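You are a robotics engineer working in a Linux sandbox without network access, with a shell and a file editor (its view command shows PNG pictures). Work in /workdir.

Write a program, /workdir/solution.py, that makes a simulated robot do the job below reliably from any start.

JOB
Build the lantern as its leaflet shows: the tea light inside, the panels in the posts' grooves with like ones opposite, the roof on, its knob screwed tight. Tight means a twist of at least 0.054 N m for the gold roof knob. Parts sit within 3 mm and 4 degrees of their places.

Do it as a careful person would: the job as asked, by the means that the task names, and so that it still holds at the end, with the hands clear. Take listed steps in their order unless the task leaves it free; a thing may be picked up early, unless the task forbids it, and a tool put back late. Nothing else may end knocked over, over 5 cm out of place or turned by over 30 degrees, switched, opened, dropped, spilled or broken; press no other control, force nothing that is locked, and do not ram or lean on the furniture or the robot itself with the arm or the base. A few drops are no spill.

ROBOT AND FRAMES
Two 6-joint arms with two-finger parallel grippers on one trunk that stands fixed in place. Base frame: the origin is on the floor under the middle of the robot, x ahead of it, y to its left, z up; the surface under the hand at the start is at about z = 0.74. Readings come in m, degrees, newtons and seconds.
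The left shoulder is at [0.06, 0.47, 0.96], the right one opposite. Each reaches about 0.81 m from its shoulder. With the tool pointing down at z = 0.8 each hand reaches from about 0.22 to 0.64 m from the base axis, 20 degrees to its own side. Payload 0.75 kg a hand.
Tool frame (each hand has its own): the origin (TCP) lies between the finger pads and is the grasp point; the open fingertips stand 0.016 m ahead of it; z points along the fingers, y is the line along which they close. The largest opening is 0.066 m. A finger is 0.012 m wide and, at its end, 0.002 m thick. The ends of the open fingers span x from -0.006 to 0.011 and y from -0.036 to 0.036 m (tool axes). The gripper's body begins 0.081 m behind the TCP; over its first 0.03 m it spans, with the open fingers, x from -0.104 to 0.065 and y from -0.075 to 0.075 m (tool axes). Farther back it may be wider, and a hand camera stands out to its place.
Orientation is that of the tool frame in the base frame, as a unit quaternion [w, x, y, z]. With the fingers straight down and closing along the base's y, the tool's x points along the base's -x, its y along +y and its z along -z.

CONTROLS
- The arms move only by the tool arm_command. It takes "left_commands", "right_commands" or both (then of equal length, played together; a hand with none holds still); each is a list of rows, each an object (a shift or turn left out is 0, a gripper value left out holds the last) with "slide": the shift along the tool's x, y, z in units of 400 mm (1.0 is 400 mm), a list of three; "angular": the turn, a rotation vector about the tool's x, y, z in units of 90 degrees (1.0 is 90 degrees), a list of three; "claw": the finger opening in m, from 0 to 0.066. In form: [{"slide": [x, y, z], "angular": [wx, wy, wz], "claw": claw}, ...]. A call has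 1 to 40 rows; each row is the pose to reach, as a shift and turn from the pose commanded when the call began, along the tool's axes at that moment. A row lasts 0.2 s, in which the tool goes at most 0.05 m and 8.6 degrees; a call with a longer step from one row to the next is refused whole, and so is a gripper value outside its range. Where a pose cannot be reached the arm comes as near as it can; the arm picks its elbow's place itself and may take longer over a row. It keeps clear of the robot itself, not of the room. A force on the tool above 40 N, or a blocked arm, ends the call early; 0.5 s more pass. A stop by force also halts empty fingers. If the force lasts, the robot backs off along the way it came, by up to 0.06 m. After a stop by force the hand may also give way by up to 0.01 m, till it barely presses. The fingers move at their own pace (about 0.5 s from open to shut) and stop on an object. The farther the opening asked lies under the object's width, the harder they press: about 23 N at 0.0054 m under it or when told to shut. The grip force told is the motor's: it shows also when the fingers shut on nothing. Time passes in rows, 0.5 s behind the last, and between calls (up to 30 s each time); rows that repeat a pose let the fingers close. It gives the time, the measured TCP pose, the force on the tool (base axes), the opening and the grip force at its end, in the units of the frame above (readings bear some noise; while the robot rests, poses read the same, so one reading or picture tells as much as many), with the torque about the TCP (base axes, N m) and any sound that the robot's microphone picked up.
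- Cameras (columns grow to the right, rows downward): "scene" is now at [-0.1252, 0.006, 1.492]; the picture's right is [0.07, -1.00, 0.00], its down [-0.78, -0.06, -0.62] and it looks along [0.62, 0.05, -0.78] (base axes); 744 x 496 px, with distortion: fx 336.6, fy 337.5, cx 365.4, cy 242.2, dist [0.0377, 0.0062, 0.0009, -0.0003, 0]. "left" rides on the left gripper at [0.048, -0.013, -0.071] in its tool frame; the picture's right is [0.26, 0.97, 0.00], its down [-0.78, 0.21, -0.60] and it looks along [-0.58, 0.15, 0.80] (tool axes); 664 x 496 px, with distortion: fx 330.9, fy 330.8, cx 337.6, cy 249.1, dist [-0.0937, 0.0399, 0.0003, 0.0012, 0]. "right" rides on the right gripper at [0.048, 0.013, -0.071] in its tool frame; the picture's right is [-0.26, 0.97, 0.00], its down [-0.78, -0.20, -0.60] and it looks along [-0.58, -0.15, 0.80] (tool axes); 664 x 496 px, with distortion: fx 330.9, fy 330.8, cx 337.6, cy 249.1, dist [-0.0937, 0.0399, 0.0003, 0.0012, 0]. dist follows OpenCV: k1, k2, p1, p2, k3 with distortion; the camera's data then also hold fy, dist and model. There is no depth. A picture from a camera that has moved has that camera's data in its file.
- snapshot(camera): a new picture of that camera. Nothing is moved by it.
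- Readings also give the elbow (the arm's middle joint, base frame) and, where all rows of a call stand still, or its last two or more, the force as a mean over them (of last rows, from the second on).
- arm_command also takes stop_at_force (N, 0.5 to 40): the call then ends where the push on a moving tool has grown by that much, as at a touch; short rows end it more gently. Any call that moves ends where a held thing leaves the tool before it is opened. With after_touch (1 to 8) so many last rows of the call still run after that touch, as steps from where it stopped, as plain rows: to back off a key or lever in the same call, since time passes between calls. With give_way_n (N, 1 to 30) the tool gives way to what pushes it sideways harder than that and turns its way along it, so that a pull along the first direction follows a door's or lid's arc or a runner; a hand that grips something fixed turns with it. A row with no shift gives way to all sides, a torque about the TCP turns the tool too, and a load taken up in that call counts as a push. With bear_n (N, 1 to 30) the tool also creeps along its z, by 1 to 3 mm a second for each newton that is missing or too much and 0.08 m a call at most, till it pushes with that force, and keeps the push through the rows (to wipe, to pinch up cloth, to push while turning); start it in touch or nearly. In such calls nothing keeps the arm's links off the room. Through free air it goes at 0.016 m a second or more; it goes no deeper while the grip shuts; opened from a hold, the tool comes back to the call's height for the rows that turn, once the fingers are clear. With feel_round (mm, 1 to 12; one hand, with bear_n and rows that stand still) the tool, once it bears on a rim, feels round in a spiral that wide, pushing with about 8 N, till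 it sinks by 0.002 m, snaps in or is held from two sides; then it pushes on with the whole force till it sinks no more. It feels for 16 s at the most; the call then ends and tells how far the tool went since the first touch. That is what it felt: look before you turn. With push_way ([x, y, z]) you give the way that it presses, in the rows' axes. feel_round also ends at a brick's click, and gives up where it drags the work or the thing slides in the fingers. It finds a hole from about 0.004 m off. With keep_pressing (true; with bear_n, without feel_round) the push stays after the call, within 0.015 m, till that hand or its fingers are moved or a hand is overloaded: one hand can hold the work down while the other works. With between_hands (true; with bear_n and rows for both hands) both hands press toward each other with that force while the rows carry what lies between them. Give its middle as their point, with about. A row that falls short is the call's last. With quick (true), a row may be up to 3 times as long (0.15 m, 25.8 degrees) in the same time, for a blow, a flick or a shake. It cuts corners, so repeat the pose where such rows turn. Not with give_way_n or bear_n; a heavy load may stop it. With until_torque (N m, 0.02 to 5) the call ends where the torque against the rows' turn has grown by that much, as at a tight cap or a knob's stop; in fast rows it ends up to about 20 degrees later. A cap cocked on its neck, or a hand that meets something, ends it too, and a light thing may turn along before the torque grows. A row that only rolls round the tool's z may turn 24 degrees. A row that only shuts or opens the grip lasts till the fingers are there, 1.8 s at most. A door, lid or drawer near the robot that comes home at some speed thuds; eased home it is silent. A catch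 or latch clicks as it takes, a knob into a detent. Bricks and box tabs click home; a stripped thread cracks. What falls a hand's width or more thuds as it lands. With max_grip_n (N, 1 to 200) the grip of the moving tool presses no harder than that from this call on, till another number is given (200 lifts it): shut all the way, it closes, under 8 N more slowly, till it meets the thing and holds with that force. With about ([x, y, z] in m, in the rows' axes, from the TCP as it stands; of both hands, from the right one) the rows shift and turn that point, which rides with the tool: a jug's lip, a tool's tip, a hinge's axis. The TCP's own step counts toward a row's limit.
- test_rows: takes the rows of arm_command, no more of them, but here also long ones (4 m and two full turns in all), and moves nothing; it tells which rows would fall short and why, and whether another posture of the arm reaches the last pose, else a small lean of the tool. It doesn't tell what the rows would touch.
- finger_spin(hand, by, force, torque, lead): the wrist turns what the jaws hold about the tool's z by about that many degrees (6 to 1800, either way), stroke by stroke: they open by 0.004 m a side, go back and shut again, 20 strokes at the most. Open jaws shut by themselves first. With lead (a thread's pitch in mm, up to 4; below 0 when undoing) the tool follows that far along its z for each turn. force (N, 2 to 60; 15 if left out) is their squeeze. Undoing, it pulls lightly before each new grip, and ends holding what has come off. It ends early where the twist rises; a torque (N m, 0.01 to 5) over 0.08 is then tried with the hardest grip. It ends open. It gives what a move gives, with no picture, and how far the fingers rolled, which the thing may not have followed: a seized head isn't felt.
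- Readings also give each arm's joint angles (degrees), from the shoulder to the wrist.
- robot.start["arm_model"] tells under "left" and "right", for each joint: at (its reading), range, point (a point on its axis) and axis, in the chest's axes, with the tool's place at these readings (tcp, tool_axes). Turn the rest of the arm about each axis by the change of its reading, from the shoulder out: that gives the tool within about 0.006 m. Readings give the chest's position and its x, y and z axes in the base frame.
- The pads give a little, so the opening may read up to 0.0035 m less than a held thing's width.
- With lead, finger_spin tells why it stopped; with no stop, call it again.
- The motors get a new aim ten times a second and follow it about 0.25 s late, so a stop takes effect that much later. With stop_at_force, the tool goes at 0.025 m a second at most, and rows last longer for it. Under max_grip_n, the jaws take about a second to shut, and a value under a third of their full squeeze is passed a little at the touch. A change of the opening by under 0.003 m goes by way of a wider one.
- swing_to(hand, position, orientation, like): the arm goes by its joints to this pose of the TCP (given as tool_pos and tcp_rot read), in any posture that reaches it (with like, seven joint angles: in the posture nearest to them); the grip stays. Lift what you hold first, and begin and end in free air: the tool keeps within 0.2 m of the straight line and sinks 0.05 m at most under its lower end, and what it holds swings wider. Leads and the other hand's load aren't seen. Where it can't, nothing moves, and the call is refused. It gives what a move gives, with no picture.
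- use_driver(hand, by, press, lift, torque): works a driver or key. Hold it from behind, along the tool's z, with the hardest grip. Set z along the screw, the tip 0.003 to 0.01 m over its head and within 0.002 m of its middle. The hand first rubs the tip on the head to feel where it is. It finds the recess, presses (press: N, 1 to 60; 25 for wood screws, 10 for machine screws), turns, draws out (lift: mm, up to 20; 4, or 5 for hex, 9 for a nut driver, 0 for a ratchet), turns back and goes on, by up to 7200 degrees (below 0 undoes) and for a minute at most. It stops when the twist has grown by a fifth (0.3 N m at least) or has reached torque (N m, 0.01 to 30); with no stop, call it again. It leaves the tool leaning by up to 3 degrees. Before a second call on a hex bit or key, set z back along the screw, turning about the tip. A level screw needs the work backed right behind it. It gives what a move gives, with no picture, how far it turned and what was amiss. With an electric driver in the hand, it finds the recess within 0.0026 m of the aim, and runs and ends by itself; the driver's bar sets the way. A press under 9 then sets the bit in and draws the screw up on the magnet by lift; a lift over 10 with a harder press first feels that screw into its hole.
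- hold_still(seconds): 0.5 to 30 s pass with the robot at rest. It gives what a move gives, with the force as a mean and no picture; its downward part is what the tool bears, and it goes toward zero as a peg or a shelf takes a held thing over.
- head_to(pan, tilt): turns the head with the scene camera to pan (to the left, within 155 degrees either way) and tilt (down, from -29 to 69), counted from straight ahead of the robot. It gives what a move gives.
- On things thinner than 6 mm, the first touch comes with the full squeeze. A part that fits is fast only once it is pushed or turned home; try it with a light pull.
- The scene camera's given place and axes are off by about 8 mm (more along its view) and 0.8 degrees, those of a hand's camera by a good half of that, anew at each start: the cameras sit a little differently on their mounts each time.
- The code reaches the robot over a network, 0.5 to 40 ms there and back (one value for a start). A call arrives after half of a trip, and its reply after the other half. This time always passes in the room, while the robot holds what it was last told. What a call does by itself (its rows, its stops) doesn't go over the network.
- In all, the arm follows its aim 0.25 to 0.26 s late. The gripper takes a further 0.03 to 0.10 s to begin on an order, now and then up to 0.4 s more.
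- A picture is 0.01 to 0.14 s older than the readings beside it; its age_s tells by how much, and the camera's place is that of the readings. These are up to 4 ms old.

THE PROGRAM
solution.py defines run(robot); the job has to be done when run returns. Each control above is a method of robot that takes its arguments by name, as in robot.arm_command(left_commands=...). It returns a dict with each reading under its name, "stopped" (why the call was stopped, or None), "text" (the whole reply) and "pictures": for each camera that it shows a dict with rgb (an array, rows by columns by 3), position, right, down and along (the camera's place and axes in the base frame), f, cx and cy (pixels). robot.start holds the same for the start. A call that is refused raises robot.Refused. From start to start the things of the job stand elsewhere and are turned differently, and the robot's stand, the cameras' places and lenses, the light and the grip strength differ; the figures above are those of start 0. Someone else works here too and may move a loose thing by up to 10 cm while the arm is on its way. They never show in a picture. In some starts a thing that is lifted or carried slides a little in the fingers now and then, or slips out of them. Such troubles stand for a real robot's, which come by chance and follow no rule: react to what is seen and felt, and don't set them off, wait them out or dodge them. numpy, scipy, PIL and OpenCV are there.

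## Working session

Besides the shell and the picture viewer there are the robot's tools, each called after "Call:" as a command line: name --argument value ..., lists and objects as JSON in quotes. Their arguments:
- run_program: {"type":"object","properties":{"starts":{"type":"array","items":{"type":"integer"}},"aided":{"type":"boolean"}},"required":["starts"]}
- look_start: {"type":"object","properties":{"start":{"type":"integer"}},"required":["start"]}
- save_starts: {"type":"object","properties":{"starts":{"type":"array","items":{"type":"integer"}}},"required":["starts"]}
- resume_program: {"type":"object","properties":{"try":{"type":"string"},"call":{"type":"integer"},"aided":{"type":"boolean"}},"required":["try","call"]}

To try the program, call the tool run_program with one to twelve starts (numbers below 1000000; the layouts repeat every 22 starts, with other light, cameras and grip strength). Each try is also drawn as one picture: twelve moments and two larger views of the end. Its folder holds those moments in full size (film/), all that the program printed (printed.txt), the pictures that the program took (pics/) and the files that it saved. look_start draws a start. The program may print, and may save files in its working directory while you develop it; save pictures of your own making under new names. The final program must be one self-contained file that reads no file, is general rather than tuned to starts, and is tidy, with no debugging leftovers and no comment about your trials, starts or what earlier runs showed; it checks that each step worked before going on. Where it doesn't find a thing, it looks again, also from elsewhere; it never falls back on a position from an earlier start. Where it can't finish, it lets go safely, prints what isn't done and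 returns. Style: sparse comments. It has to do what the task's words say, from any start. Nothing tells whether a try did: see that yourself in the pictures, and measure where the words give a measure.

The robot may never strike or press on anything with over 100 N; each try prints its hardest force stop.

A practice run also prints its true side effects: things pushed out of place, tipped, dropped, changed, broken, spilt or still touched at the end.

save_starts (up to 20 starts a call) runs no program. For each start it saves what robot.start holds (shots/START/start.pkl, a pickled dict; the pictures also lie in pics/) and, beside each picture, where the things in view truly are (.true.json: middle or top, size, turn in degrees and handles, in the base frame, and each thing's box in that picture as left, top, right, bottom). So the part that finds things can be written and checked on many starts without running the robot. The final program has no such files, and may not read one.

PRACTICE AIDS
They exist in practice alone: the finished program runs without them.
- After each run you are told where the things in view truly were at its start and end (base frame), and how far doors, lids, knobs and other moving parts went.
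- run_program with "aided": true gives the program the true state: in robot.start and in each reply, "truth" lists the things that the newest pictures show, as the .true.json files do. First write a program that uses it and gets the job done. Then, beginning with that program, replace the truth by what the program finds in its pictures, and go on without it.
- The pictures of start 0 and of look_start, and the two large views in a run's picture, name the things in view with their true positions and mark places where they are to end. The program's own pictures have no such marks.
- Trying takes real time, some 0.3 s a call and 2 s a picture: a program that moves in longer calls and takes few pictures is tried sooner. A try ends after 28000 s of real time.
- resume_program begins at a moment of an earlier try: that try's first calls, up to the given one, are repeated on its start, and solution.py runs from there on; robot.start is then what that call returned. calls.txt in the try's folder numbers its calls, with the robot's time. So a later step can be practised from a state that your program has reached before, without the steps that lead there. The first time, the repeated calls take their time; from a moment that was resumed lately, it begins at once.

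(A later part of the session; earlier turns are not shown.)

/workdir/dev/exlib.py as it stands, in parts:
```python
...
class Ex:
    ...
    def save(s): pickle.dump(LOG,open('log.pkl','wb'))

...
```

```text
truly, parts that move: red mailer right front ear turns from 90 (shut) to 0 (open) degrees: -0 at the start, -0 to -0 on the way, -0 at the end; red mailer front wall turns from 90 (shut) to 0 (open) degrees: 0 at the start, 0 to 0 on the way, 0 at the end; red mailer right wall top turns from 90 (shut) to 0 (open) degrees: 0 at the start, 0 to 0 on the way, 0 at the end; red mailer right outer wall turns from 90 (shut) to 0 (open) degrees: -0 at the start, -0 to -0 on the way, -0 at the end; red mailer right inner wall turns from 90 (shut) to 0 (open) degrees: 0 at the start, 0 to 0 on the way, 0 at the end; red mailer right back ear turns from 90 (shut) to 0 (open) degrees: 0 at the start, 0 to 0 on the way, 0 at the end; red mailer back wall turns from 90 (shut) to 0 (open) degrees: -0 at the start, -0 to -0 on the way, -0 at the end
The lantern is built.

start 251: the program ran to its end; ended at 698 s after 498 calls; force stops 0; side effects: none; picture: runs/050_start251/film.png
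truly, at the start (base frame, m): battery tea light middle [0.388, 0.087, 0.771], turned -37.0 degrees; grooved corner post middle [0.36, -0.075, 0.809], turned 0.0 degrees; grooved corner post middle [0.36, -0.125, 0.809], turned 0.0 degrees; grooved corner post middle [0.36, -0.175, 0.809], turned 90.0 degrees; grooved corner post middle [0.36, -0.225, 0.809], turned -90.0 degrees; white snowflake panel middle [0.549, 0.22, 0.8], turned -90.0 degrees; red star panel middle [0.509, -0.2, 0.8], turned -90.0 degrees; white snowflake panel middle [0.549, -0.08, 0.8], turned -90.0 degrees; red star panel middle [0.509, 0.34, 0.8], turned -90.0 degrees; lantern roof middle [0.33, 0.327, 0.781], turned -77.0 degrees; gold roof knob middle [0.436, -0.133, 0.767], turned -48.0 degrees; blue project board middle [0.45, 0.07, 0.754], turned -90.0 degrees; lantern base middle [0.49, 0.07, 0.761], turned -90.0 degrees
truly, at the end (base frame, m): grooved corner post middle [0.44, 0.011, 0.813], turned -179.0 degrees; grooved corner post middle [0.44, 0.095, 0.813], turned 90.0 degrees; grooved corner post middle [0.524, 0.095, 0.813], turned 0.0 degrees; white snowflake panel middle [0.44, 0.053, 0.818], turned -90.0 degrees; red star panel middle [0.483, 0.095, 0.818], turned 179.0 degrees; lantern roof middle [0.482, 0.053, 0.892], turned -179.0 degrees; gold roof knob middle [0.482, 0.053, 0.93], turned 74.0 degrees; red mailer right front ear middle [0.325, 0.645, 0.741], turned to -0.0 degrees (shut 90.0, open 0.0); red mailer right inner wall middle [0.41, 0.572, 0.741], turned to 0.0 degrees (shut 90.0, open 0.0); red mailer right wall top middle [0.41, 0.604, 0.741], turned to 0.0 degrees (shut 90.0, open 0.0); red mailer right outer wall middle [0.41, 0.637, 0.741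], turned to -0.0 degrees (shut 90.0, open 0.0); red mailer front wall middle [0.324, 0.76, 0.741], turned to 0.0 degrees (shut 90.0, open 0.0); address label middle [0.576, 0.51, 0.815], turned -90.0 degrees; red mailer right back ear middle [0.495, 0.645, 0.741], turned to 0.0 degrees (shut 90.0, open 0.0); red mailer middle [0.41, 0.76, 0.741], turned -90.0 degrees; red mailer back wall middle [0.496, 0.76, 0.741], turned to -0.0 degrees (shut 90.0, open 0.0)
truly, parts that move: red mailer right front ear turns from 90 (shut) to 0 (open) degrees: -0 at the start, -0 to -0 on the way, -0 at the end; red mailer right inner wall turns from 90 (shut) to 0 (open) degrees: 0 at the start, 0 to 0 on the way, 0 at the end; red mailer right wall top turns from 90 (shut) to 0 (open) degrees: 0 at the start, 0 to 0 on the way, 0 at the end; red mailer right outer wall turns from 90 (shut) to 0 (open) degrees: -0 at the start, -0 to -0 on the way, -0 at the end; red mailer front wall turns from 90 (shut) to 0 (open) degrees: 0 at the start, 0 to 0 on the way, 0 at the end; red mailer right back ear turns from 90 (shut) to 0 (open) degrees: 0 at the start, 0 to 0 on the way, 0 at the end; red mailer back wall turns from 90 (shut) to 0 (open) degrees: -0 at the start, -0 to -0 on the way, -0 at the end
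The lantern is built.

start 252: the program ran to its end; ended at 788 s after 609 calls; force stops 0; side effects: none; picture: runs/050_start252/film.png
truly, at the start (base frame, m): battery tea light middle [0.674, 0.309, 0.771], turned -52.0 degrees; grooved corner post middle [0.46, -0.175, 0.809], turned 0.0 degrees; grooved corner post middle [0.46, -0.225, 0.809], turned 0.0 degrees; grooved corner post middle [0.46, -0.275, 0.809], turned 90.0 degrees; grooved corner post middle [0.46, -0.325, 0.809], turned -90.0 degrees; white snowflake panel middle [0.649, 0.12, 0.8], turned -90.0 degrees; red star panel middle [0.609, -0.3, 0.8], turned -90.0 degrees; white snowflake panel middle [0.649, -0.18, 0.8], turned -90.0 degrees; red star panel middle [0.609, 0.24, 0.8], turned -90.0 degrees; lantern roof middle [0.529, 0.199, 0.781], turned -168.0 degrees; gold roof knob middle [0.364, -0.003, 0.755], turned -175.0 degrees; red mailer front wall middle [0.424, 0.66, 0.741], turned to 0.0 degrees (shut 90.0, open 0.0); red mailer left front ear middle [0.425, 0.775, 0.741], turned to -0.0 degrees (shut 90.0, open 0.0); red mailer right front ear middle [0.425, 0.545, 0.741], turned to -0.0 degrees (shut 90.0, open 0.0); red mailer middle [0.51, 0.66, 0.741], turned -90.0 degrees; red mailer left outer wall middle [0.51, 0.783, 0.741], turned to -0.0 degrees (shut 90.0, open 0.0)
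truly, at the end (base frame, m): grooved corner post middle [0.54, -0.088, 0.813], turned 179.0 degrees; grooved corner post middle [0.541, -0.004, 0.813], turned 88.0 degrees; grooved corner post middle [0.625, -0.005, 0.813], turned -1.0 degrees; white snowflake panel middle [0.541, -0.046, 0.818], turned -91.0 degrees; red star panel middle [0.584, -0.004, 0.818], turned 179.0 degrees; lantern roof middle [0.582, -0.046, 0.892], turned 180.0 degrees; gold roof knob middle [0.582, -0.046, 0.93], turned 160.0 degrees; red mailer right front ear middle [0.425, 0.545, 0.741], turned to -0.0 degrees (shut 90.0, open 0.0); red mailer front wall middle [0.424, 0.66, 0.741], turned to 0.0 degrees (shut 90.0, open 0.0); red mailer right outer wall middle [0.51, 0.537, 0.741], turned to -0.0 degrees (shut 90.0, open 0.0); red mailer right wall top middle [0.51, 0.504, 0.741], turned to 0.0 degrees (shut 90.0, open 0.0); red mailer right inner wall middle [0.51, 0.472, 0.741], turned to 0.0 degrees (shut 90.0, open 0.0); red mailer middle [0.51, 0.66, 0.741], turned -90.0 degrees; red mailer left front ear middle [0.425, 0.775, 0.741], turned to -0.0 degrees (shut 90.0, open 0.0); red mailer right back ear middle [0.595, 0.545, 0.741], turned to 0.0 degrees (shut 90.0, open 0.0); red mailer left outer wall middle [0.51, 0.783, 0.741], turned to -0.0 degrees (shut 90.0, open 0.0)
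truly, parts that move: red mailer front wall turns from 90 (shut) to 0 (open) degrees: 0 at the start, 0 to 0 on the way, 0 at the end; red mailer left front ear turns from 90 (shut) to 0 (open) degrees: -0 at the start, -0 to -0 on the way, -0 at the end; red mailer right front ear turns from 90 (shut) to 0 (open) degrees: -0 at the start, -0 to -0 on the way, -0 at the end; red mailer left outer wall turns from 90 (shut) to 0 (open) degrees: -0 at the start, -0 to -0 on the way, -0 at the end; red mailer right outer wall turns from 90 (shut) to 0 (open) degrees: -0 at the start, -0 to -0 on the way, -0 at the end; red mailer right wall top turns from 90 (shut) to 0 (open) degrees: 0 at the start, 0 to 0 on the way, 0 at the end; red mailer right inner wall turns from 90 (shut) to 0 (open) degrees: 0 at the start, 0 to 0 on the way, 0 at the end; red mailer right back ear turns from 90 (shut) to 0 (open) degrees: 0 at the start, 0 to 0 on the way, 0 at the end
The lantern is built.

start 253: the program ran to its end; ended at 650 s after 471 calls; force stops 0; side effects: none; picture: runs/050_start253/film.png
truly, at the start (base frame, m): battery tea light middle [0.407, 0.133, 0.771], turned -171.0 degrees; grooved corner post middle [0.31, -0.125, 0.809], turned 0.0 degrees; grooved corner post middle [0.31, -0.175, 0.809], turned 0.0 degrees; grooved corner post middle [0.31, -0.225, 0.809], turned 90.0 degrees; grooved corner post middle [0.31, -0.275, 0.809], turned -90.0 degrees; white snowflake panel middle [0.499, 0.17, 0.8], turned -90.0 degrees; red star panel middle [0.459, -0.25, 0.8], turned -90.0 degrees; white snowflake panel middle [0.499, -0.13, 0.8], turned -90.0 degrees; red star panel middle [0.459, 0.29, 0.8], turned -90.0 degrees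; lantern roof middle [0.354, 0.272, 0.781], turned 34.0 degrees; gold roof knob middle [0.423, -0.179, 0.767], turned 21.0 degrees; lantern base middle [0.44, 0.02, 0.761], turned -90.0 degrees; blue project board middle [0.4, 0.02, 0.754], turned -90.0 degrees; lantern leaflet middle [0.704, 0.088, 0.873], turned -90.0 degrees
truly, at the end (base frame, m): grooved corner post middle [0.392, -0.039, 0.813], turned -179.0 degrees; grooved corner post middle [0.392, 0.045, 0.813], turned 91.0 degrees; grooved corner post middle [0.476, 0.045, 0.813], turned 1.0 degrees; white snowflake panel middle [0.392, 0.003, 0.818], turned -90.0 degrees; red star panel middle [0.434, 0.045, 0.818], turned 180.0 degrees; lantern roof middle [0.434, 0.003, 0.892], turned 1.0 degrees; gold roof knob middle [0.434, 0.003, 0.93], turned -96.0 degrees; red mailer right front ear middle [0.275, 0.595, 0.741], turned to -0.0 degrees (shut 90.0, open 0.0); red mailer right wall top middle [0.36, 0.554, 0.741], turned to 0.0 degrees (shut 90.0, open 0.0); red mailer right outer wall middle [0.36, 0.587, 0.741], turned to -0.0 degrees (shut 90.0, open 0.0); red mailer right inner wall middle [0.36, 0.522, 0.741], turned to 0.0 degrees (shut 90.0, open 0.0); red mailer front wall middle [0.274, 0.71, 0.741], turned to 0.0 degrees (shut 90.0, open 0.0); red mailer right back ear middle [0.445, 0.595, 0.741], turned to 0.0 degrees (shut 90.0, open 0.0); red mailer middle [0.36, 0.71, 0.741], turned -90.0 degrees; address label middle [0.526, 0.46, 0.815], turned -90.0 degrees; red mailer back wall middle [0.446, 0.71, 0.741], turned to -0.0 degrees (shut 90.0, open 0.0)
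truly, parts that move: red mailer right front ear turns from 90 (shut) to 0 (open) degrees: -0 at the start, -0 to -0 on the way, -0 at the end; red mailer right wall top turns from 90 (shut) to 0 (open) degrees: 0 at the start, 0 to 0 on the way, 0 at the end; red mailer right outer wall turns from 90 (shut) to 0 (open) degrees: -0 at the start, -0 to -0 on the way, -0 at the end; red mailer right inner wall turns from 90 (shut) to 0 (open) degrees: 0 at the start, 0 to 0 on the way, 0 at the end; red mailer front wall turns from 90 (shut) to 0 (open) degrees: 0 at the start, 0 to 0 on the way, 0 at the end; red mailer right back ear turns from 90 (shut) to 0 (open) degrees: 0 at the start, 0 to 0 on the way, 0 at the end; red mailer back wall turns from 90 (shut) to 0 (open) degrees: -0 at the start, -0 to -0 on the way, -0 at the end
The lantern is built.

start 254: the program ran to its end; ended at 670 s after 501 calls; force stops 0; side effects: none; picture: runs/050_start254/film.png
truly, at the start (base frame, m): battery tea light middle [0.537, -0.238, 0.771], turned -143.0 degrees; grooved corner post middle [0.41, -0.275, 0.809], turned 0.0 degrees; grooved corner post middle [0.41, -0.325, 0.809], turned 0.0 degrees; grooved corner post middle [0.41, -0.375, 0.809], turned 90.0 degrees; grooved corner post middle [0.41, -0.425, 0.809], turned -90.0 degrees; white snowflake panel middle [0.599, 0.02, 0.8], turned -90.0 degrees; red star panel middle [0.559, -0.4, 0.8], turned -90.0 degrees; white snowflake panel middle [0.599, -0.28, 0.8], turned -90.0 degrees; red star panel middle [0.559, 0.14, 0.8], turned -90.0 degrees; lantern roof middle [0.377, -0.115, 0.781], turned 141.0 degrees; gold roof knob middle [0.347, -0.25, 0.767], turned 151.0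 degrees; blue project board middle [0.5, -0.13, 0.754], turned -90.0 degrees; lantern base middle [0.54, -0.13, 0.761], turned -90.0 degrees
truly, at the end (base frame, m): grooved corner post middle [0.488, -0.189, 0.813], turned -180.0 degrees; grooved corner post middle [0.488, -0.105, 0.813], turned 91.0 degrees; grooved corner post middle [0.572, -0.105, 0.813], turned 2.0 degrees; white snowflake panel middle [0.488, -0.148, 0.818], turned -90.0 degrees; red star panel middle [0.53, -0.105, 0.818], turned -180.0 degrees; lantern roof middle [0.53, -0.147, 0.892], turned 1.0 degrees; gold roof knob middle [0.53, -0.147, 0.93], turned -110.0 degrees; red mailer front wall middle [0.374, 0.56, 0.741], turned to 0.0 degrees (shut 90.0, open 0.0); red mailer left front ear middle [0.375, 0.675, 0.741], turned to -0.0 degrees (shut 90.0, open 0.0); red mailer right front ear middle [0.375, 0.445, 0.741], turned to -0.0 degrees (shut 90.0, open 0.0); red mailer middle [0.46, 0.56, 0.741], turned -90.0 degrees; red mailer left outer wall middle [0.46, 0.683, 0.741], turned to -0.0 degrees (shut 90.0, open 0.0); red mailer right outer wall middle [0.46, 0.437, 0.741], turned to -0.0 degrees (shut 90.0, open 0.0); red mailer left wall top middle [0.46, 0.716, 0.741], turned to 0.0 degrees (shut 90.0, open 0.0); red mailer right wall top middle [0.46, 0.404, 0.741], turned to 0.0 degrees (shut 90.0, open 0.0); red mailer left inner wall middle [0.46, 0.748, 0.741], turned to 0.0 degrees (shut 90.0, open 0.0)
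truly, parts that move: red mailer front wall turns from 90 (shut) to 0 (open) degrees: 0 at the start, 0 to 0 on the way, 0 at the end; red mailer right front ear turns from 90 (shut) to 0 (open) degrees: -0 at the start, -0 to -0 on the way, -0 at the end; red mailer right outer wall turns from 90 (shut) to 0 (open) degrees: -0 at the start, -0 to -0 on the way, -0 at the end; red mailer left outer wall turns from 90 (shut) to 0 (open) degrees: -0 at the start, -0 to -0 on the way, -0 at the end; red mailer left wall top turns from 90 (shut) to 0 (open) degrees: 0 at the start, 0 to 0 on the way, 0 at the end; red mailer left front ear turns from 90 (shut) to 0 (open) degrees: -0 at the start, -0 to -0 on the way, -0 at the end; red mailer right inner wall turns from 90 (shut) to 0 (open) degrees: 0 at the start, 0 to 0 on the way, 0 at the end; red mailer right wall top turns from 90 (shut) to 0 (open) degrees: 0 at the start, 0 to 0 on the way, 0 at the end
The lantern is built.

start 255: the program ran to its end; ended at 633 s after 462 calls; force stops 0; side effects: none; picture: runs/050_start255/film.png
truly, at the start (base frame, m): battery tea light middle [0.452, 0.144, 0.771], turned 34.0 degrees; grooved corner post middle [0.41, -0.225, 0.809], turned 0.0 degrees; grooved corner post middle [0.41, -0.275, 0.809], turned 0.0 degrees; grooved corner post middle [0.41, -0.325, 0.809], turned 90.0 degrees; grooved corner post middle [0.41, -0.375, 0.809], turned -90.0 degrees; white snowflake panel middle [0.599, 0.07, 0.8], turned -90.0 degrees; red star panel middle [0.559, -0.35, 0.8], turned -90.0 degrees; white snowflake panel middle [0.599, -0.23, 0.8], turned -90.0 degrees; red star panel middle [0.559, 0.19, 0.8], turned -90.0 degrees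; lantern roof middle [0.432, 0.262, 0.781], turned -28.0 degrees; gold roof knob middle [0.482, -0.203, 0.767], turned 159.0 degrees; blue project board middle [0.5, -0.08, 0.754], turned -90.0 degrees; lantern base middle [0.54, -0.08, 0.761], turned -90.0 degrees; address label middle [0.626, 0.36, 0.815], turned -90.0 degrees
truly, at the end (base frame, m): grooved corner post middle [0.489, -0.14, 0.813], turned 180.0 degrees; grooved corner post middle [0.49, -0.056, 0.813], turned 90.0 degrees; grooved corner post middle [0.574, -0.057, 0.813], turned 1.0 degrees; white snowflake panel middle [0.49, -0.099, 0.818], turned -90.0 degrees; red star panel middle [0.532, -0.056, 0.818], turned 180.0 degrees; lantern roof middle [0.532, -0.099, 0.892], turned -90.0 degrees; gold roof knob middle [0.532, -0.099, 0.93], turned 97.0 degrees; red mailer front wall middle [0.374, 0.61, 0.741], turned to 0.0 degrees (shut 90.0, open 0.0); red mailer right front ear middle [0.375, 0.495, 0.741], turned to -0.0 degrees (shut 90.0, open 0.0); red mailer middle [0.46, 0.61, 0.741], turned -90.0 degrees; red mailer left front ear middle [0.375, 0.725, 0.741], turned to -0.0 degrees (shut 90.0, open 0.0); red mailer right outer wall middle [0.46, 0.487, 0.741], turned to -0.0 degrees (shut 90.0, open 0.0); red mailer right wall top middle [0.46, 0.454, 0.741], turned to 0.0 degrees (shut 90.0, open 0.0); red mailer right inner wall middle [0.46, 0.422, 0.741], turned to 0.0 degrees (shut 90.0, open 0.0); red mailer left outer wall middle [0.46, 0.733, 0.741], turned to -0.0 degrees (shut 90.0, open 0.0); red mailer back wall middle [0.546, 0.61, 0.741], turned to -0.0 degrees (shut 90.0, open 0.0)
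truly, parts that move: red mailer right inner wall turns from 90 (shut) to 0 (open) degrees: 0 at the start, 0 to 0 on the way, 0 at the end; red mailer front wall turns from 90 (shut) to 0 (open) degrees: 0 at the start, 0 to 0 on the way, 0 at the end; red mailer right front ear turns from 90 (shut) to 0 (open) degrees: -0 at the start, -0 to -0 on the way, -0 at the end; red mailer right outer wall turns from 90 (shut) to 0 (open) degrees: -0 at the start, -0 to -0 on the way, -0 at the end; red mailer left front ear turns from 90 (shut) to 0 (open) degrees: -0 at the start, -0 to -0 on the way, -0 at the end; red mailer right wall top turns from 90 (shut) to 0 (open) degrees: 0 at the start, 0 to 0 on the way, 0 at the end; red mailer right back ear turns from 90 (shut) to 0 (open) degrees: 0 at the start, 0 to 0 on the way, 0 at the end; red mailer left outer wall turns from 90 (shut) to 0 (open) degrees: -0 at the start, -0 to -0 on the way, -0 at the end
The lantern is built.
```

View /workdir/runs/050_start248/film.png

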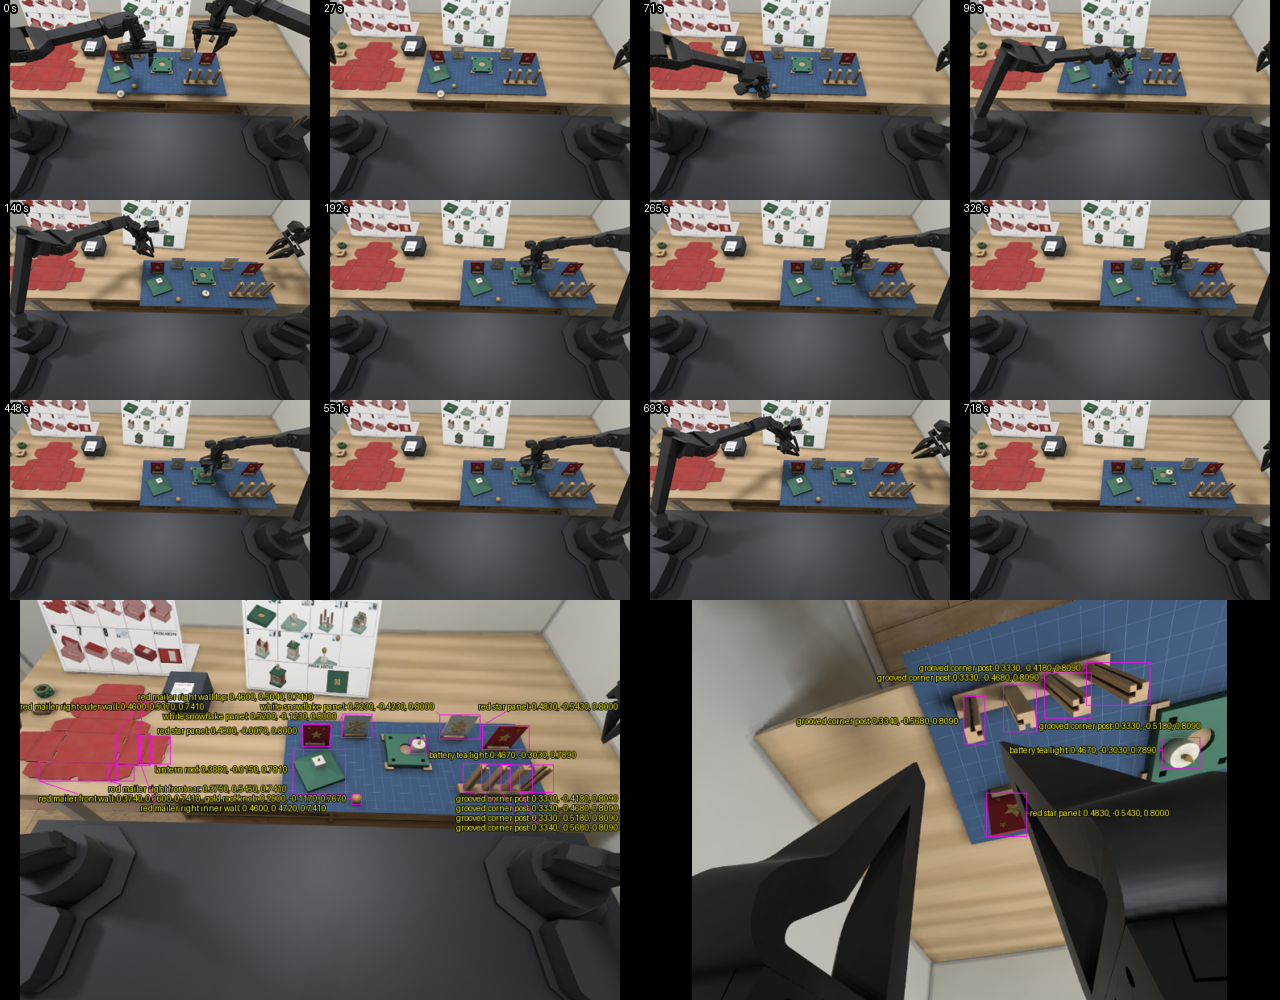

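```bash
cd /workdir; cp -r dev dev_backup_d 2>/dev/null; ls runs/050_start248/pics | grep png | tr '\n' ' '; sed -n 240,480p dev/p6_build.py
```

```text
000_left.png 000_right.png 000_scene.png 004_scene.png 006_left.png 009_left.png 011_left.png 013_left.png 017_right.png 020_right.png 022_right.png 025_right.png 028_right.png 030_right.png 033_right.png 038_left.png 045_left.png 048_left.png 062_left.png 065_left.png 067_right.png 088_scene.png 092_right.png 094_right.png 096_right.png 099_right.png 107_right.png 111_right.png 120_right.png 124_right.png 129_right.png 132_right.png 135_right.png 141_right.png 150_right.png 154_right.png 168_right.png 184_right.png 191_right.png 197_right.png 203_right.png 206_right.png 213_right.png 229_right.png 237_right.png 247_right.png 250_right.png 252_right.png 260_right.png 262_right.png 270_right.png 273_right.png 285_right.png 298_right.png 301_right.png 304_right.png 308_right.png 311_right.png 314_right.png 317_right.png 320_right.png 333_right.png 336_right.png 339_right.png 344_right.png 349_right.png 356_right.png 360_right.png 365_right.png 368_right.png 375_right.png 378_right.png 390_right.png 404_right.png 414_right.png 417_right.png 420_right.png 423_right.png 430_right.png 433_right.png 436_right.png 439_right.png 449_right.png 452_right.png 459_right.png 467_right.png 475_right.png 478_right.png 485_right.png 488_right.png 491_right.png 494_right.png 501_right.png 504_right.png 516_right.png 519_right.png 524_right.png 530_right.png 535_right.png 538_right.png 550_right.png 559_right.png 568_right.png 578_right.png 585_right.png 600_right.png 609_right.png 613_right.png 616_right.png 622_right.png 625_right.png 628_right.png 637_right.png 640_right.png 647_right.png 655_right.png 658_right.png 661_right.png 674_right.png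 677_right.png 682_right.png 686_right.png 700_right.png 702_left.png 713_scene.png 715_right.png 717_left.png 728_scene.png 730_right.png 732_left.png 742_scene.png 

# ---------------------------------------------------------------- taking and placing

class Handler(Bench):
    """Takes parts up, carries them and puts them down with the arm in use."""

    def follow(self, *way, **options):
        super().follow(*way, **options)
        if self.held and not self.held.fills(self.arm.width):
            raise Trouble("the " + self.lose().name + " has slipped")

    def lose(self):
        """Gives the held part up as having fallen straight down."""
        part = self.held
        part.T, self.held = self.carried(), None
        part.T[2, 3] = level_at(part.T[:2, 3])
        return part

    def pick(self, part, goals, rise, options=None, care=1.0, slack=0.0012):
        """Takes the part in a grip that suits one of the goals, which becomes the part's goal."""
        arm, confirmed = self.arm, False
        for _ in range(5):
            _, grip, part.goal = plan_move(arm, part, goals, self.obstacles(arm, part), rise, options, care)
            if grip is None:
                raise OutOfReach("the " + part.name + " is out of reach")
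            note("plan", arm.name, part.name, _, show(part.T), "->", show(part.goal), "lean", -math.degrees(math.asin(grip[2, 0])), "q", arm.solve(part.goal @ grip)[0].round(), moved(grip, PAD) * 1e3)
            planned = part.T
            self.travel(self.use(arm), arm.solve(shifted(planned @ grip, 0.04 * UP))[0], part.opening)
            pics = [self.look(arm)]
            fits = [Fit(part.shape, T, part.play, pics, self.things(part)) for T in part.lookalikes(planned)]
            fit = max(fits, key=lambda fit: evidence(fit) + 4 * (fit is fits[0]))
            note("close fit", show(fit.T), fit.support, fit.seen)
            if merit(fit) > 0.45:
                part.T = fit.T
            elif not confirmed:
                self.find(part)
                confirmed = np.linalg.norm(part.T[:3, 3] - planned[:3, 3]) < 0.004
                continue
            if np.linalg.norm(gap(planned, part.T) * ([0.06] * 3 + [1] * 3)) < 0.006 \
                    and arm.solve(raised(part.T @ grip, (0, 0.015, 0.03)))[1].min() > -1:
                break
        else:
            raise Trouble("the " + part.name + " does not stay in place")
        T = part.T @ grip
        self.glide(arm, shifted(T, 0.015 * UP))
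        self.hover(arm, T, PAD * UP, LEVEL / slack, 4)
        self.grip(arm, 0)
        note("width", arm.width * 1e3, gap(T, arm.tool()) * U6)
        if not part.fills(arm.width):
            raise Trouble("the " + part.name + " was not gripped")
        self.held, self.hold = part, pose(moved(inv(arm.tool()), T[:3, 3]) * [1, 0, 1]) @ inv(grip)
        part.origin = part.T
        self.lift(arm, 0.03, 0.008)
        self.track()

    def let_go(self, opening):
        arm = self.arm
        if arm.push.any():
            self.follow(arm, [arm.q], free=False)
        if self.held:
            self.held.T, self.held = self.carried(), None
        self.grip(arm, opening)
        self.lift(arm, 0.045)

    def carried(self):
        return self.arm.tool() @ self.hold

    def over(self, T, height):
        """The tool pose that has the held part this far above T."""
        return shifted(T, height * UP) @ inv(self.hold)

    def carry(self, T, height, step=0.007):
        """Moves the held part straight to this height above T, and tells how far off it stays."""
        self.glide(self.arm, self.over(T, height), step, free=False)
        note("  carry", height * 1e3, gap(shifted(T, height * UP), self.carried()) * U6, self.arm.force.round(), round(self.arm.width * 1e3, 1))
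        return self.carried()[:3, 3] - T[:3, 3] - height * UP

    def track(self):
        """Looks how the held part sits in the fingers."""
        pic, part = self.look(self.arm), self.held
        R, p = self.hold[:3, :3], self.hold[:3, 3]
        to_part = np.block([[R.T, np.zeros((3, 3))], [-R.T @ np.cross(np.eye(3), p), R.T]])
        best = None
        for k, depth in ((1, 0.6), (3.5, 5), (7, 10)):
            fit = Fit(part.shape, self.carried(), to_part @ play((1.2, 2.5 * k, 1.2), (1.5 * k, 0.6, depth), PAD), [pic], self.things())
            if best is None or fit.score > 1.03 * best.score and fit.support > best.support:
                best = fit
            elif best.support > 0.62:
                break
        note("held fit", k, gap(self.hold, inv(self.arm.tool()) @ best.T) * U6, best.support, best.seen)
        if merit(best) < 0.35 or not part.fills(self.arm.width):
            raise Trouble("the " + part.name + " is not seen in the fingers")
        self.hold = inv(self.arm.tool()) @ best.T
        return pic

    def refit(self, shape, T, spread, pic, *without):
        """Where a thing that should be near T shows in the picture."""
        fit = Fit(shape, T, spread, [pic], self.things(*without) + ([(self.held.shape, self.carried())] if self.held else []))
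        note("refit", gap(T, fit.T) * U6, fit.support, fit.seen)
        return fit.T if merit(fit) > 0.45 else T

    def insert(self, T, mouth, locate, tolerance):
        """Lowers the held part to its seat, near T, through an opening this far above; locate finds the seat in a picture."""
        self.travel(self.arm, self.arm.solve(self.over(T, mouth + 0.028))[0])
        for _ in range(6):
            T = locate(self.track())
            self.hover(self.arm, self.over(T, mouth + 0.003), self.hold[:3, 3], tolerance)
            T = locate(self.track())
            if np.linalg.norm(tolerance @ (self.carried() - T)[:3, 3]) > 1:
                self.hover(self.arm, self.over(T, mouth + 0.003), self.hold[:3, 3], tolerance)
            if self.enters(T, mouth, locate) and self.sinks(T, mouth):
                return T
            self.carry(T, mouth + 0.012, 0.008)
        raise Trouble("the " + self.held.name + " does not go in")

    def enters(self, T, mouth, locate):
        """Dips the held part into the opening and tells whether it met nothing."""
        arm, free = self.arm, self.arm.force[2]
        short = self.carry(T, mouth - 0.005, 0.003)[2]
        note("  probe", gap(shifted(T, (mouth - 0.005) * UP), self.carried()) * U6, free, arm.force.round())
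        if short > 0.002 and self.held in self.posts:
            self.wiggle(arm)
            short = self.carried()[2, 3] - T[2, 3] - mouth + 0.005
            note("  wiggled", gap(shifted(T, (mouth - 0.005) * UP), self.carried()) * U6, arm.force.round())
        if short > (0.0012 if arm.force[2] > free + 3.5 else 0.0028):
            return False
        if self.held not in self.panels:
            return True
        # a panel that catches turns in the fingers or tips a post before any force shows
        hold, seat = self.hold, locate(self.track())
        slip = np.linalg.norm(moved(hold, self.held.outline) - moved(self.hold, self.held.outline), axis=1).max()
        note("slip", slip * 1e3, gap(T, seat) * U6)
        return slip < 0.002 and np.linalg.norm(gap(T, seat)[3:]) < 0.0012

    def sinks(self, T, mouth):
        """Lowers the held part in stages and presses it home; False as soon as it meets anything on the way."""
        arm = self.arm
        for height in (0.08, 0.06, 0.04, 0.02, 0.01, 0.002):
            if height < mouth - 0.007:
                off = self.carry(T, height)
                if height > 0.002 and max(off[2], np.linalg.norm(off[:2])) > 0.004:
                    return False
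        for force in (3, 7):
            self.lift(arm, max(T[2, 3] - self.carried()[2, 3], -0.002), 0.001, free=False, push=-force * UP)
            note("  press", force, gap(T, self.carried()) * U6, arm.force.round())
            if self.carried()[2, 3] - T[2, 3] < 0.0015:
                return True
            self.track()
        # a panel seen edge-on tells its height poorly; it is checked from its face once it is let go
        return self.carried()[2, 3] - T[2, 3] < (0.01 if self.held in self.panels else 0.004)

    def set_down(self, T):
        part = self.held
        self.travel(self.arm, self.arm.solve(self.over(T, 0.03))[0])
        self.track()
        self.hover(self.arm, self.over(T, 0.018), self.hold[:3, 3], LEVEL / 0.001, 3)
        for height in (0.01, 0.004, -0.0005):
            if self.carry(T, height, 0.003)[2] > 0.004:
                break
        self.let_go(part.opening)

    def free_spots(self, part):
        """Places on the board with room for a loose part and the fingers, the handiest first."""
        xy = np.array(list(itertools.product(np.arange(-0.13, 0.14, 0.02), np.arange(-0.1, 0.3, 0.02))))
        points = part.outline + np.c_[xy, np.zeros(len(xy))][:, None]
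        room = np.min([shape.distance(T, points).min(1) for shape, T in self.things(part)], 0)
        costs = np.linalg.norm(xy - part.spot, axis=1) + 4 * np.maximum(0.04 - room, 0)
        costs[(room < 0.008) | (np.abs(points[..., :2]) > BOARD[:2] / 2 + 0.004).any((1, 2))
              | (np.linalg.norm(xy - part.T[:2, 3], axis=1) < 0.03)] = np.inf
        while costs.min() < np.inf:
            best = xy[costs.argmin()]
            yield np.r_[best, 0]
            costs[np.linalg.norm(xy - best, axis=1) < 0.035] = np.inf

    def plan_aside(self, part, arms, spots=6):
        """The cost, arm and goals with which a loose part is best stood on a free spot of the board."""
        for spot in itertools.islice(self.free_spots(part), spots):
            goals = part.turns(pose(spot))
            costs = [plan_move(arm, part, goals, self.obstacles(arm, part), 0.03, care=0.2)[0] for arm in arms]
            note("aside", part.name, spot * 1e3, np.array(costs))
            if min(costs) < np.inf:
                return min(costs), arms[int(np.argmin(costs))], goals
        return np.inf, None, None

    def set_aside(self, part):
        if not self.held:
            _, arm, goals = self.plan_aside(part, self.arms)
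            if arm is None:
                raise OutOfReach("no arm reaches the " + part.name)
            self.use(arm)
            self.pick(part, goals, 0.03, care=0.2)
        self.set_down(part.goal)
        spread = play((0, 0, 3 * (part is self.roof)), (3, 3, 0))
        self.settle(part, Fit(part.shape, part.goal, spread, [self.look(self.arm)], self.things(part)))

    def station_for(self, part):
        """A pose of the board in which an arm can move this part; the way there should not tip it over an edge."""
        brink = np.sign(part.T[:2, 3]) * (np.abs(part.T[:2, 3]) > BOARD[:2] / 2 - 0.008)
        best, least = None, np.inf
        for share in itertools.product((0, 1), (0, 0.25, 0.5, 0.75, 1)):
            board = self.work_place(share)
            way = (inv(self.board) @ board)[:2, 3]
            cost = 10 * np.linalg.norm(way) + 100 * abs(way @ brink)
            if np.linalg.norm(way) > 0.03 and cost < least:
                cost += self.plan_aside(part, self.arms_at(board), 2)[0]
                if cost < least:
                    best, least = board, cost
        if best is None:
            raise OutOfReach("no arm reaches the " + part.name)
        return best

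    def bring_near(self, part):
        """Sets a part aside, if need be after sliding the board to where an arm reaches it."""
        for _ in range(2):
            with contextlib.suppress(OutOfReach):
                return self.set_aside(part)
            self.slide_board(self.station_for(part))
            self.find(part)
        self.set_aside(part)

    def recover(self, part):
        """After a mishap: keeps the part if it is still held, else frees the hand and looks for it."""
        arm = self.arm
        if self.held:
            self.grip(arm, 0)
            if part.fills(arm.width):
                if self.carried()[2, 3] < POST_TOP + 0.02:
                    self.lift(arm, 0.015, 0.005, free=False)
                return
            self.lose()
        self.let_go(max(part.opening, arm.width) if arm.width > 0.0006 else 0)
        self.find(part)
```

```bash
cd /workdir; python3 - <<'E'
from PIL import Image, ImageDraw
import glob
fs=[f for f in sorted(glob.glob('runs/050_start248/pics/*_right.png')) if 90<=int(f.split('/')[-1][:3])<=215]
W,H=400,299
cols=4
m=Image.new('RGB',(W*cols,H*((len(fs)+cols-1)//cols)))
for i,f in enumerate(fs):
    im=Image.open(f).convert('RGB').resize((W,H)); ImageDraw.Draw(im).text((4,4),f.split('/')[-1],fill=(255,255,0)); m.paste(im,(i%cols*W,i//cols*H))
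m.save('/tmp/m.png')
E
sed -n 1,270p dev/p7_job.py
```

```text
# ---------------------------------------------------------------- the lantern

LIGHT_SEAT, POST_SEAT, PANEL_SEAT, POST_TOP, ROOF_SEAT = 0.012, 0.005, 0.018, 0.118, 0.1115
KNOB_SEAT, KNOB_STARTED, STUD_TOP, KNOB_WAIST = 0.0505, 0.0562, 0.0585, 0.0165
WIND, TWIST = 120.0, 0.1
RESTING_ROOF, JOSTLED_ROOF = play((1, 1, 1), (0.8, 0.8, 1.2)), play((1, 1, 1.5), (1.2, 1.2, 1.5))


class Builder(Handler):
    def fit_part(self, part, goals, mouth, spread):
        """Fetches a part and seats it at one of the goals, which are given in the base's frame."""
        if self.held is not part:
            if part.seated(part.T):
                return
            self.use(self.right)
            self.pick(part, [self.base @ T for T in goals], mouth + 0.028)
        goal = min(goals, key=lambda T: np.abs(self.base @ T - part.goal).max())

        def on_base(pic):
            self.base = self.refit(BASE, self.base, play((0, 0, 0.3), (0.4, 0.4, 0)), pic, BASE)
            return self.base @ goal

        def in_grooves(pic):
            T, mouths = self.base @ goal, []
            for side in (-1, 1):
                post = min(self.posts, key=lambda p: np.linalg.norm(p.T[:3, 3] - moved(T, (0, 0.042 * side, 0))))
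                seen = self.refit(POST, post.T, play((0.4, 0.4, 1), (0.4, 0.4, 0)), pic, post)
                mouths.append(min(moved(seen, [(-0.0065, 0, 0.113), (0, -0.0065, 0.113)]), key=lambda p: np.linalg.norm(p - T[:3, 3])))
            x, y, _ = mouths[1] - mouths[0]
            return upright(np.r_[np.mean(mouths, 0)[:2], T[2, 3]], math.degrees(math.atan2(-x, y)))

        T = part.seat = self.base @ goal
        if part in self.panels:
            part.seat = self.insert(T, mouth, in_grooves, T[:3, :2].T / [[0.0006], [0.001]])
        else:
            part.seat = self.insert(T, mouth, on_base, LEVEL / 0.0006)
        self.let_go(part.width + 0.012)
        pics = [self.look(self.arm)]
        if part in self.panels:
            pics.append(self.view(self.arm, moved(part.seat, part.shape.middle), -20 if part.shape is PANELS["white"] else 70, part))
        fit = Fit(part.shape, part.seat, spread, pics, self.things(part))
        note("check", part.name, gap(part.seat, fit.T) * U6, fit.support, fit.seen)
        part.T, part.play = fit.T, spread
        if merit(fit) < 0.4 or not part.seated(fit.T):
            raise Trouble("the " + part.name + " is not in its place")

    def vacant(self, goals):
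        taken = np.array([part.T[:2, 3] for part in self.parts if part.done] + [(1, 1)])
        return [T for T in goals if np.linalg.norm(taken - (self.base @ T)[:2, 3], axis=1).min() > 0.01]

    def put_light(self, light):
        self.fit_part(light, light.turns(pose(UP * LIGHT_SEAT)), BASE_TOP - LIGHT_SEAT, play((4, 4, 0), (1.5, 1.5, 2)))

    def put_post(self, post):
        goals = [upright(np.r_[0.042 * corner, POST_SEAT], 90 * k) for k, corner in enumerate(CORNERS)]
        self.fit_part(post, self.vacant(goals), BASE_TOP - POST_SEAT, play((1.5, 1.5, 2), (0.5, 0.5, 4)))

    def put_panel(self, panel):
        yaw = 0 if panel.shape is PANELS["white"] else 90
        goals = [upright((0, 0, 0), yaw + turn) @ pose((0.042, 0, PANEL_SEAT)) for turn in (0, 180)]
        self.fit_part(panel, [T for goal in self.vacant(goals) for T in panel.turns(goal)], POST_TOP - PANEL_SEAT,
                      play((1, 1.5, 1), (1, 1, 4)))

    def put_roof(self, roof):
        self.fit_part(roof, roof.turns(pose(UP * ROOF_SEAT)), POST_TOP - ROOF_SEAT, play((2, 2, 2), (2, 2, 3)))

    # ---- the knob

    def wound_back(self, point, target):
        """The upright tool pose, with the wrist wound back for a stroke, that has a point of the tool at the target."""
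        arm, yaw = self.right, 0.0
        for _ in range(2):
            T = pose(target - hand_axes(yaw) @ point, hand_axes(yaw))
            yaw += wrap(arm.solve(T)[0][5] + WIND)
        return pose(target - hand_axes(yaw) @ point, hand_axes(yaw))

    def start_thread(self, knob):
        """Sets the knob on the stud and turns it until a light pull lifts the roof along."""
        arm, roof = self.right, self.roof
        if not self.held:
            self.use(arm)
            self.pick(knob, knob.turns(roof.T @ pose(STUD_TOP * UP)), 0.02, SCREWING_GRIPS, slack=0.0005)

        def above(height):
            return self.wound_back(self.hold[:3, 3], moved(roof.T, (STUD_TOP + height) * UP))

        self.travel(arm, arm.solve(above(0.025))[0])
        for _ in range(8):
            for _ in range(2):
                roof.T = self.refit(ROOF, roof.T, RESTING_ROOF, self.track(), roof)
                if np.linalg.norm((above(0.006) - arm.tool())[:3, 3] / [0.0006, 0.0006, 0.002]) > 1:
                    self.hover(arm, above(0.006), self.hold[:3, 3], LEVEL / 0.0005)
            note("knob hold", self.hold[:3, 3] * 1e3, tilt_of(self.hold))
            self.glide(arm, above(-0.003), 0.003, free=False)
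            note("  on stud", moved(inv(roof.T), self.carried()[:3, 3]) * 1e3, arm.force.round())
            self.roll(arm, WIND)
            note("  turned", moved(inv(roof.T), self.carried()[:3, 3]) * 1e3, arm.force.round())
            self.lift(arm, 0.004, 0.002, free=False)
            pulled = self.pulled_roof()
            height = moved(inv(pulled), self.carried()[:3, 3])[2]
            note("  pulled", moved(inv(roof.T), self.carried()[:3, 3]) * 1e3, height * 1e3, arm.force.round())
            if height < STUD_TOP - 0.0007:
                self.lift(arm, roof.T[2, 3] - pulled[2, 3] - 0.001, 0.002, free=False)
                self.follow(arm, [arm.q], free=False)
                knob.T, self.held, self.knob_height = roof.T @ pose(height * UP), None, height
                return
            # turned back on the stud and past the start, the knob is sure to come off without the roof
            self.lift(arm, -0.003, 0.002, free=False)
            self.roll(arm, -WIND - 45)
            self.lift(arm, 0.01, 0.004, free=False)
            self.roll(arm, -WIND)
        raise Trouble("the knob's thread does not take")

    def pulled_roof(self):
        """Where the roof shows after a pull on the knob: hanging from it, or left on the posts."""
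        pic, knob, roof = self.track(), self.carried(), self.roof
        hanging = pose(knob[:3, 3] - KNOB_STARTED * UP, roof.T[:3, :3])
        fit = max((Fit(ROOF, T, JOSTLED_ROOF, [pic], self.things(roof) + [(KNOB, knob)]) for T in (hanging, roof.T)), key=evidence)
        note("pulled fit", gap(hanging, fit.T) * U6, fit.support, fit.seen)
        return fit.T if merit(fit) > 0.45 else hanging

    def tighten(self, roof):
        """Turns the knob down stroke by stroke, centring on it anew each time, until it lies on the roof and resists twice."""
        arm, knob, pad, stops = self.right, self.knob, PAD * UP, 0
        knob.T = None
        self.put_roof(roof)
        knob.T = roof.T @ pose(self.knob_height * UP)
        if np.linalg.norm(moved(arm.tool(), pad) - knob.T[:3, 3]) > 0.025:
            self.travel(self.use(arm), arm.solve(self.wound_back(pad, moved(knob.T, 0.05 * UP)))[0], knob.opening)
        for _ in range(18):
            self.grip(arm, knob.opening)
            self.roll(arm, -WIND)
            pics = [self.look(arm)]
            below = Fit(ROOF, roof.T, RESTING_ROOF, pics, self.things(roof))
            note("below", gap(roof.T, below.T) * U6, below.support, below.seen)
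            roof.T = below.T
            fit = Fit(KNOB, roof.T @ pose(self.knob_height * UP), play((0, 0, 0), (0.5, 0.5, 2)), pics, self.things(knob))
            if min(merit(fit), merit(below)) < 0.45 or not roof.seated(roof.T, 1 if stops > 1 else 1.5):
                raise Trouble("the roof has shifted")
            knob.T, self.knob_height, target = fit.T, moved(inv(roof.T), fit.T[:3, 3])[2], moved(fit.T, KNOB_WAIST * UP)
            note("stroke", self.knob_height * 1e3, (target - moved(arm.tool(), pad)) * 1e3, fit.support, gap(roof.seat, roof.T) * U6)
            if stops > 1 and self.knob_height < KNOB_SEAT + 0.001:
                return self.lift(arm, 0.05)
            if np.linalg.norm((target - moved(arm.tool(), pad)) / [0.0007, 0.0007, 0.0025]) > 1:
                self.hover(arm, self.wound_back(pad, target), pad, LEVEL / 0.0006)
            self.follow(arm, [arm.q], free=False)
            self.grip(arm, 0)
            if not knob.fills(arm.width):
                raise Trouble("the knob was not gripped")
            stops = stops + 1 if self.wring(arm, WIND, 6.1 if self.knob_height < KNOB_SEAT + 0.0013 else 16) else 0
            note("  spun", stops, (target - moved(arm.tool(), pad)) * 1e3, arm.q[5], arm.width * 1e3)
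        raise Trouble("the knob does not come down tight")

    def wring(self, arm, angle, step):
        """Rolls the wrist toward this reading and tells whether the twist stopped it."""
        try:
            self.roll(arm, angle, step, until_torque=TWIST)
        except Trouble as trouble:
            if "torque" not in str(trouble):
                raise
            return True
        return False

    # ---- the whole job

    def persist(self, part, step):
        """Tries a step again after each mishap; a loose part that is out of reach is first moved."""
        mishap, awkward = part.T is None, False
        for _ in range(8):
            try:
                if mishap:
                    self.recover(part)
                    mishap = False
                if awkward:
                    self.bring_near(part)
                    self.slide_board(self.work_place())
                    awkward = False
                return step(part)
            except OutOfReach:
                note("TROUBLE", "out of reach", part.name)
                if awkward or part not in self.loose or step in (self.set_aside, self.bring_near):
                    raise
                awkward = True
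            except self.mishaps as trouble:
                note("TROUBLE", trouble)
                print("Trying again:", trouble)
                mishap = True
        raise Trouble("the " + part.name + " could not be placed")

    def prepare(self):
        """Moves loose parts that lie awkwardly, and slides the board to the work place."""
        goals = self.light.turns(self.base @ pose(UP * LIGHT_SEAT))
        for step, part in itertools.product((self.set_aside, self.bring_near), self.loose):
            if self.hinders_slide(part) or part is self.light and not self.fetchable(part, goals):
                with contextlib.suppress(OutOfReach):
                    self.persist(part, step)
        self.slide_board(self.work_place())

    def steps(self):
        panels = sorted(self.panels, key=lambda panel: panel.shape is PANELS["red"])
        return [(self.light, self.put_light), *((post, self.put_post) for post in self.posts),
                *((panel, self.put_panel) for panel in panels), (self.roof, self.put_roof)]

    def place(self, part, step):
        self.persist(part, step)
        part.done = True
        if part in self.posts:
            part.T = upright(np.r_[part.T[:2, 3], POST_SEAT], yaw_of(part.T))

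    def build(self):
        self.survey()
        mark(self, "survey")
        self.prepare()
        mark(self, "in")
        for part, step in self.steps():
            self.place(part, step)
            mark(self, part.name.split()[-1] + str(sum(p.done for p in self.parts)))
        self.screw_on()

    def screw_on(self):
        self.persist(self.knob, self.start_thread)
        self.roof.done = False
        self.persist(self.roof, self.tighten)
        self.roof.done = self.knob.done = True
        mark(self, "knob11")

    def put_back(self):
        if self.held:
            self.set_down(self.held.origin)

    def free_hand(self):
        self.let_go(self.arm.width + 0.016)

    def move_back(self):
        self.slide_board(shifted(self.home, [-0.008, -0.012, 0]))

    def rest(self):
        self.park(self.arm, self.other(self.arm))

    def attempt(self, step):
        """Runs a step and tells whether it went through."""
        try:
            step()
            return True
        except Exception as trouble:
            note("STOPPED", step.__name__, trouble)
            print("Gave up:", trouble)
            return False


def run(robot):
    builder = Builder(robot)
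    if not builder.attempt(builder.build) and builder.way_in is not None:
        builder.attempt(builder.put_back)
        builder.attempt(builder.free_hand)
    undone = [part.name for part in builder.parts if not part.done]
    if builder.way_in is not None:
        undone += ["project board"] * (not builder.attempt(builder.move_back))
        builder.attempt(builder.rest)
    mark(builder, "back")
    print("Not in place: " + ", ".join(undone) if undone else "The lantern is built.")
```

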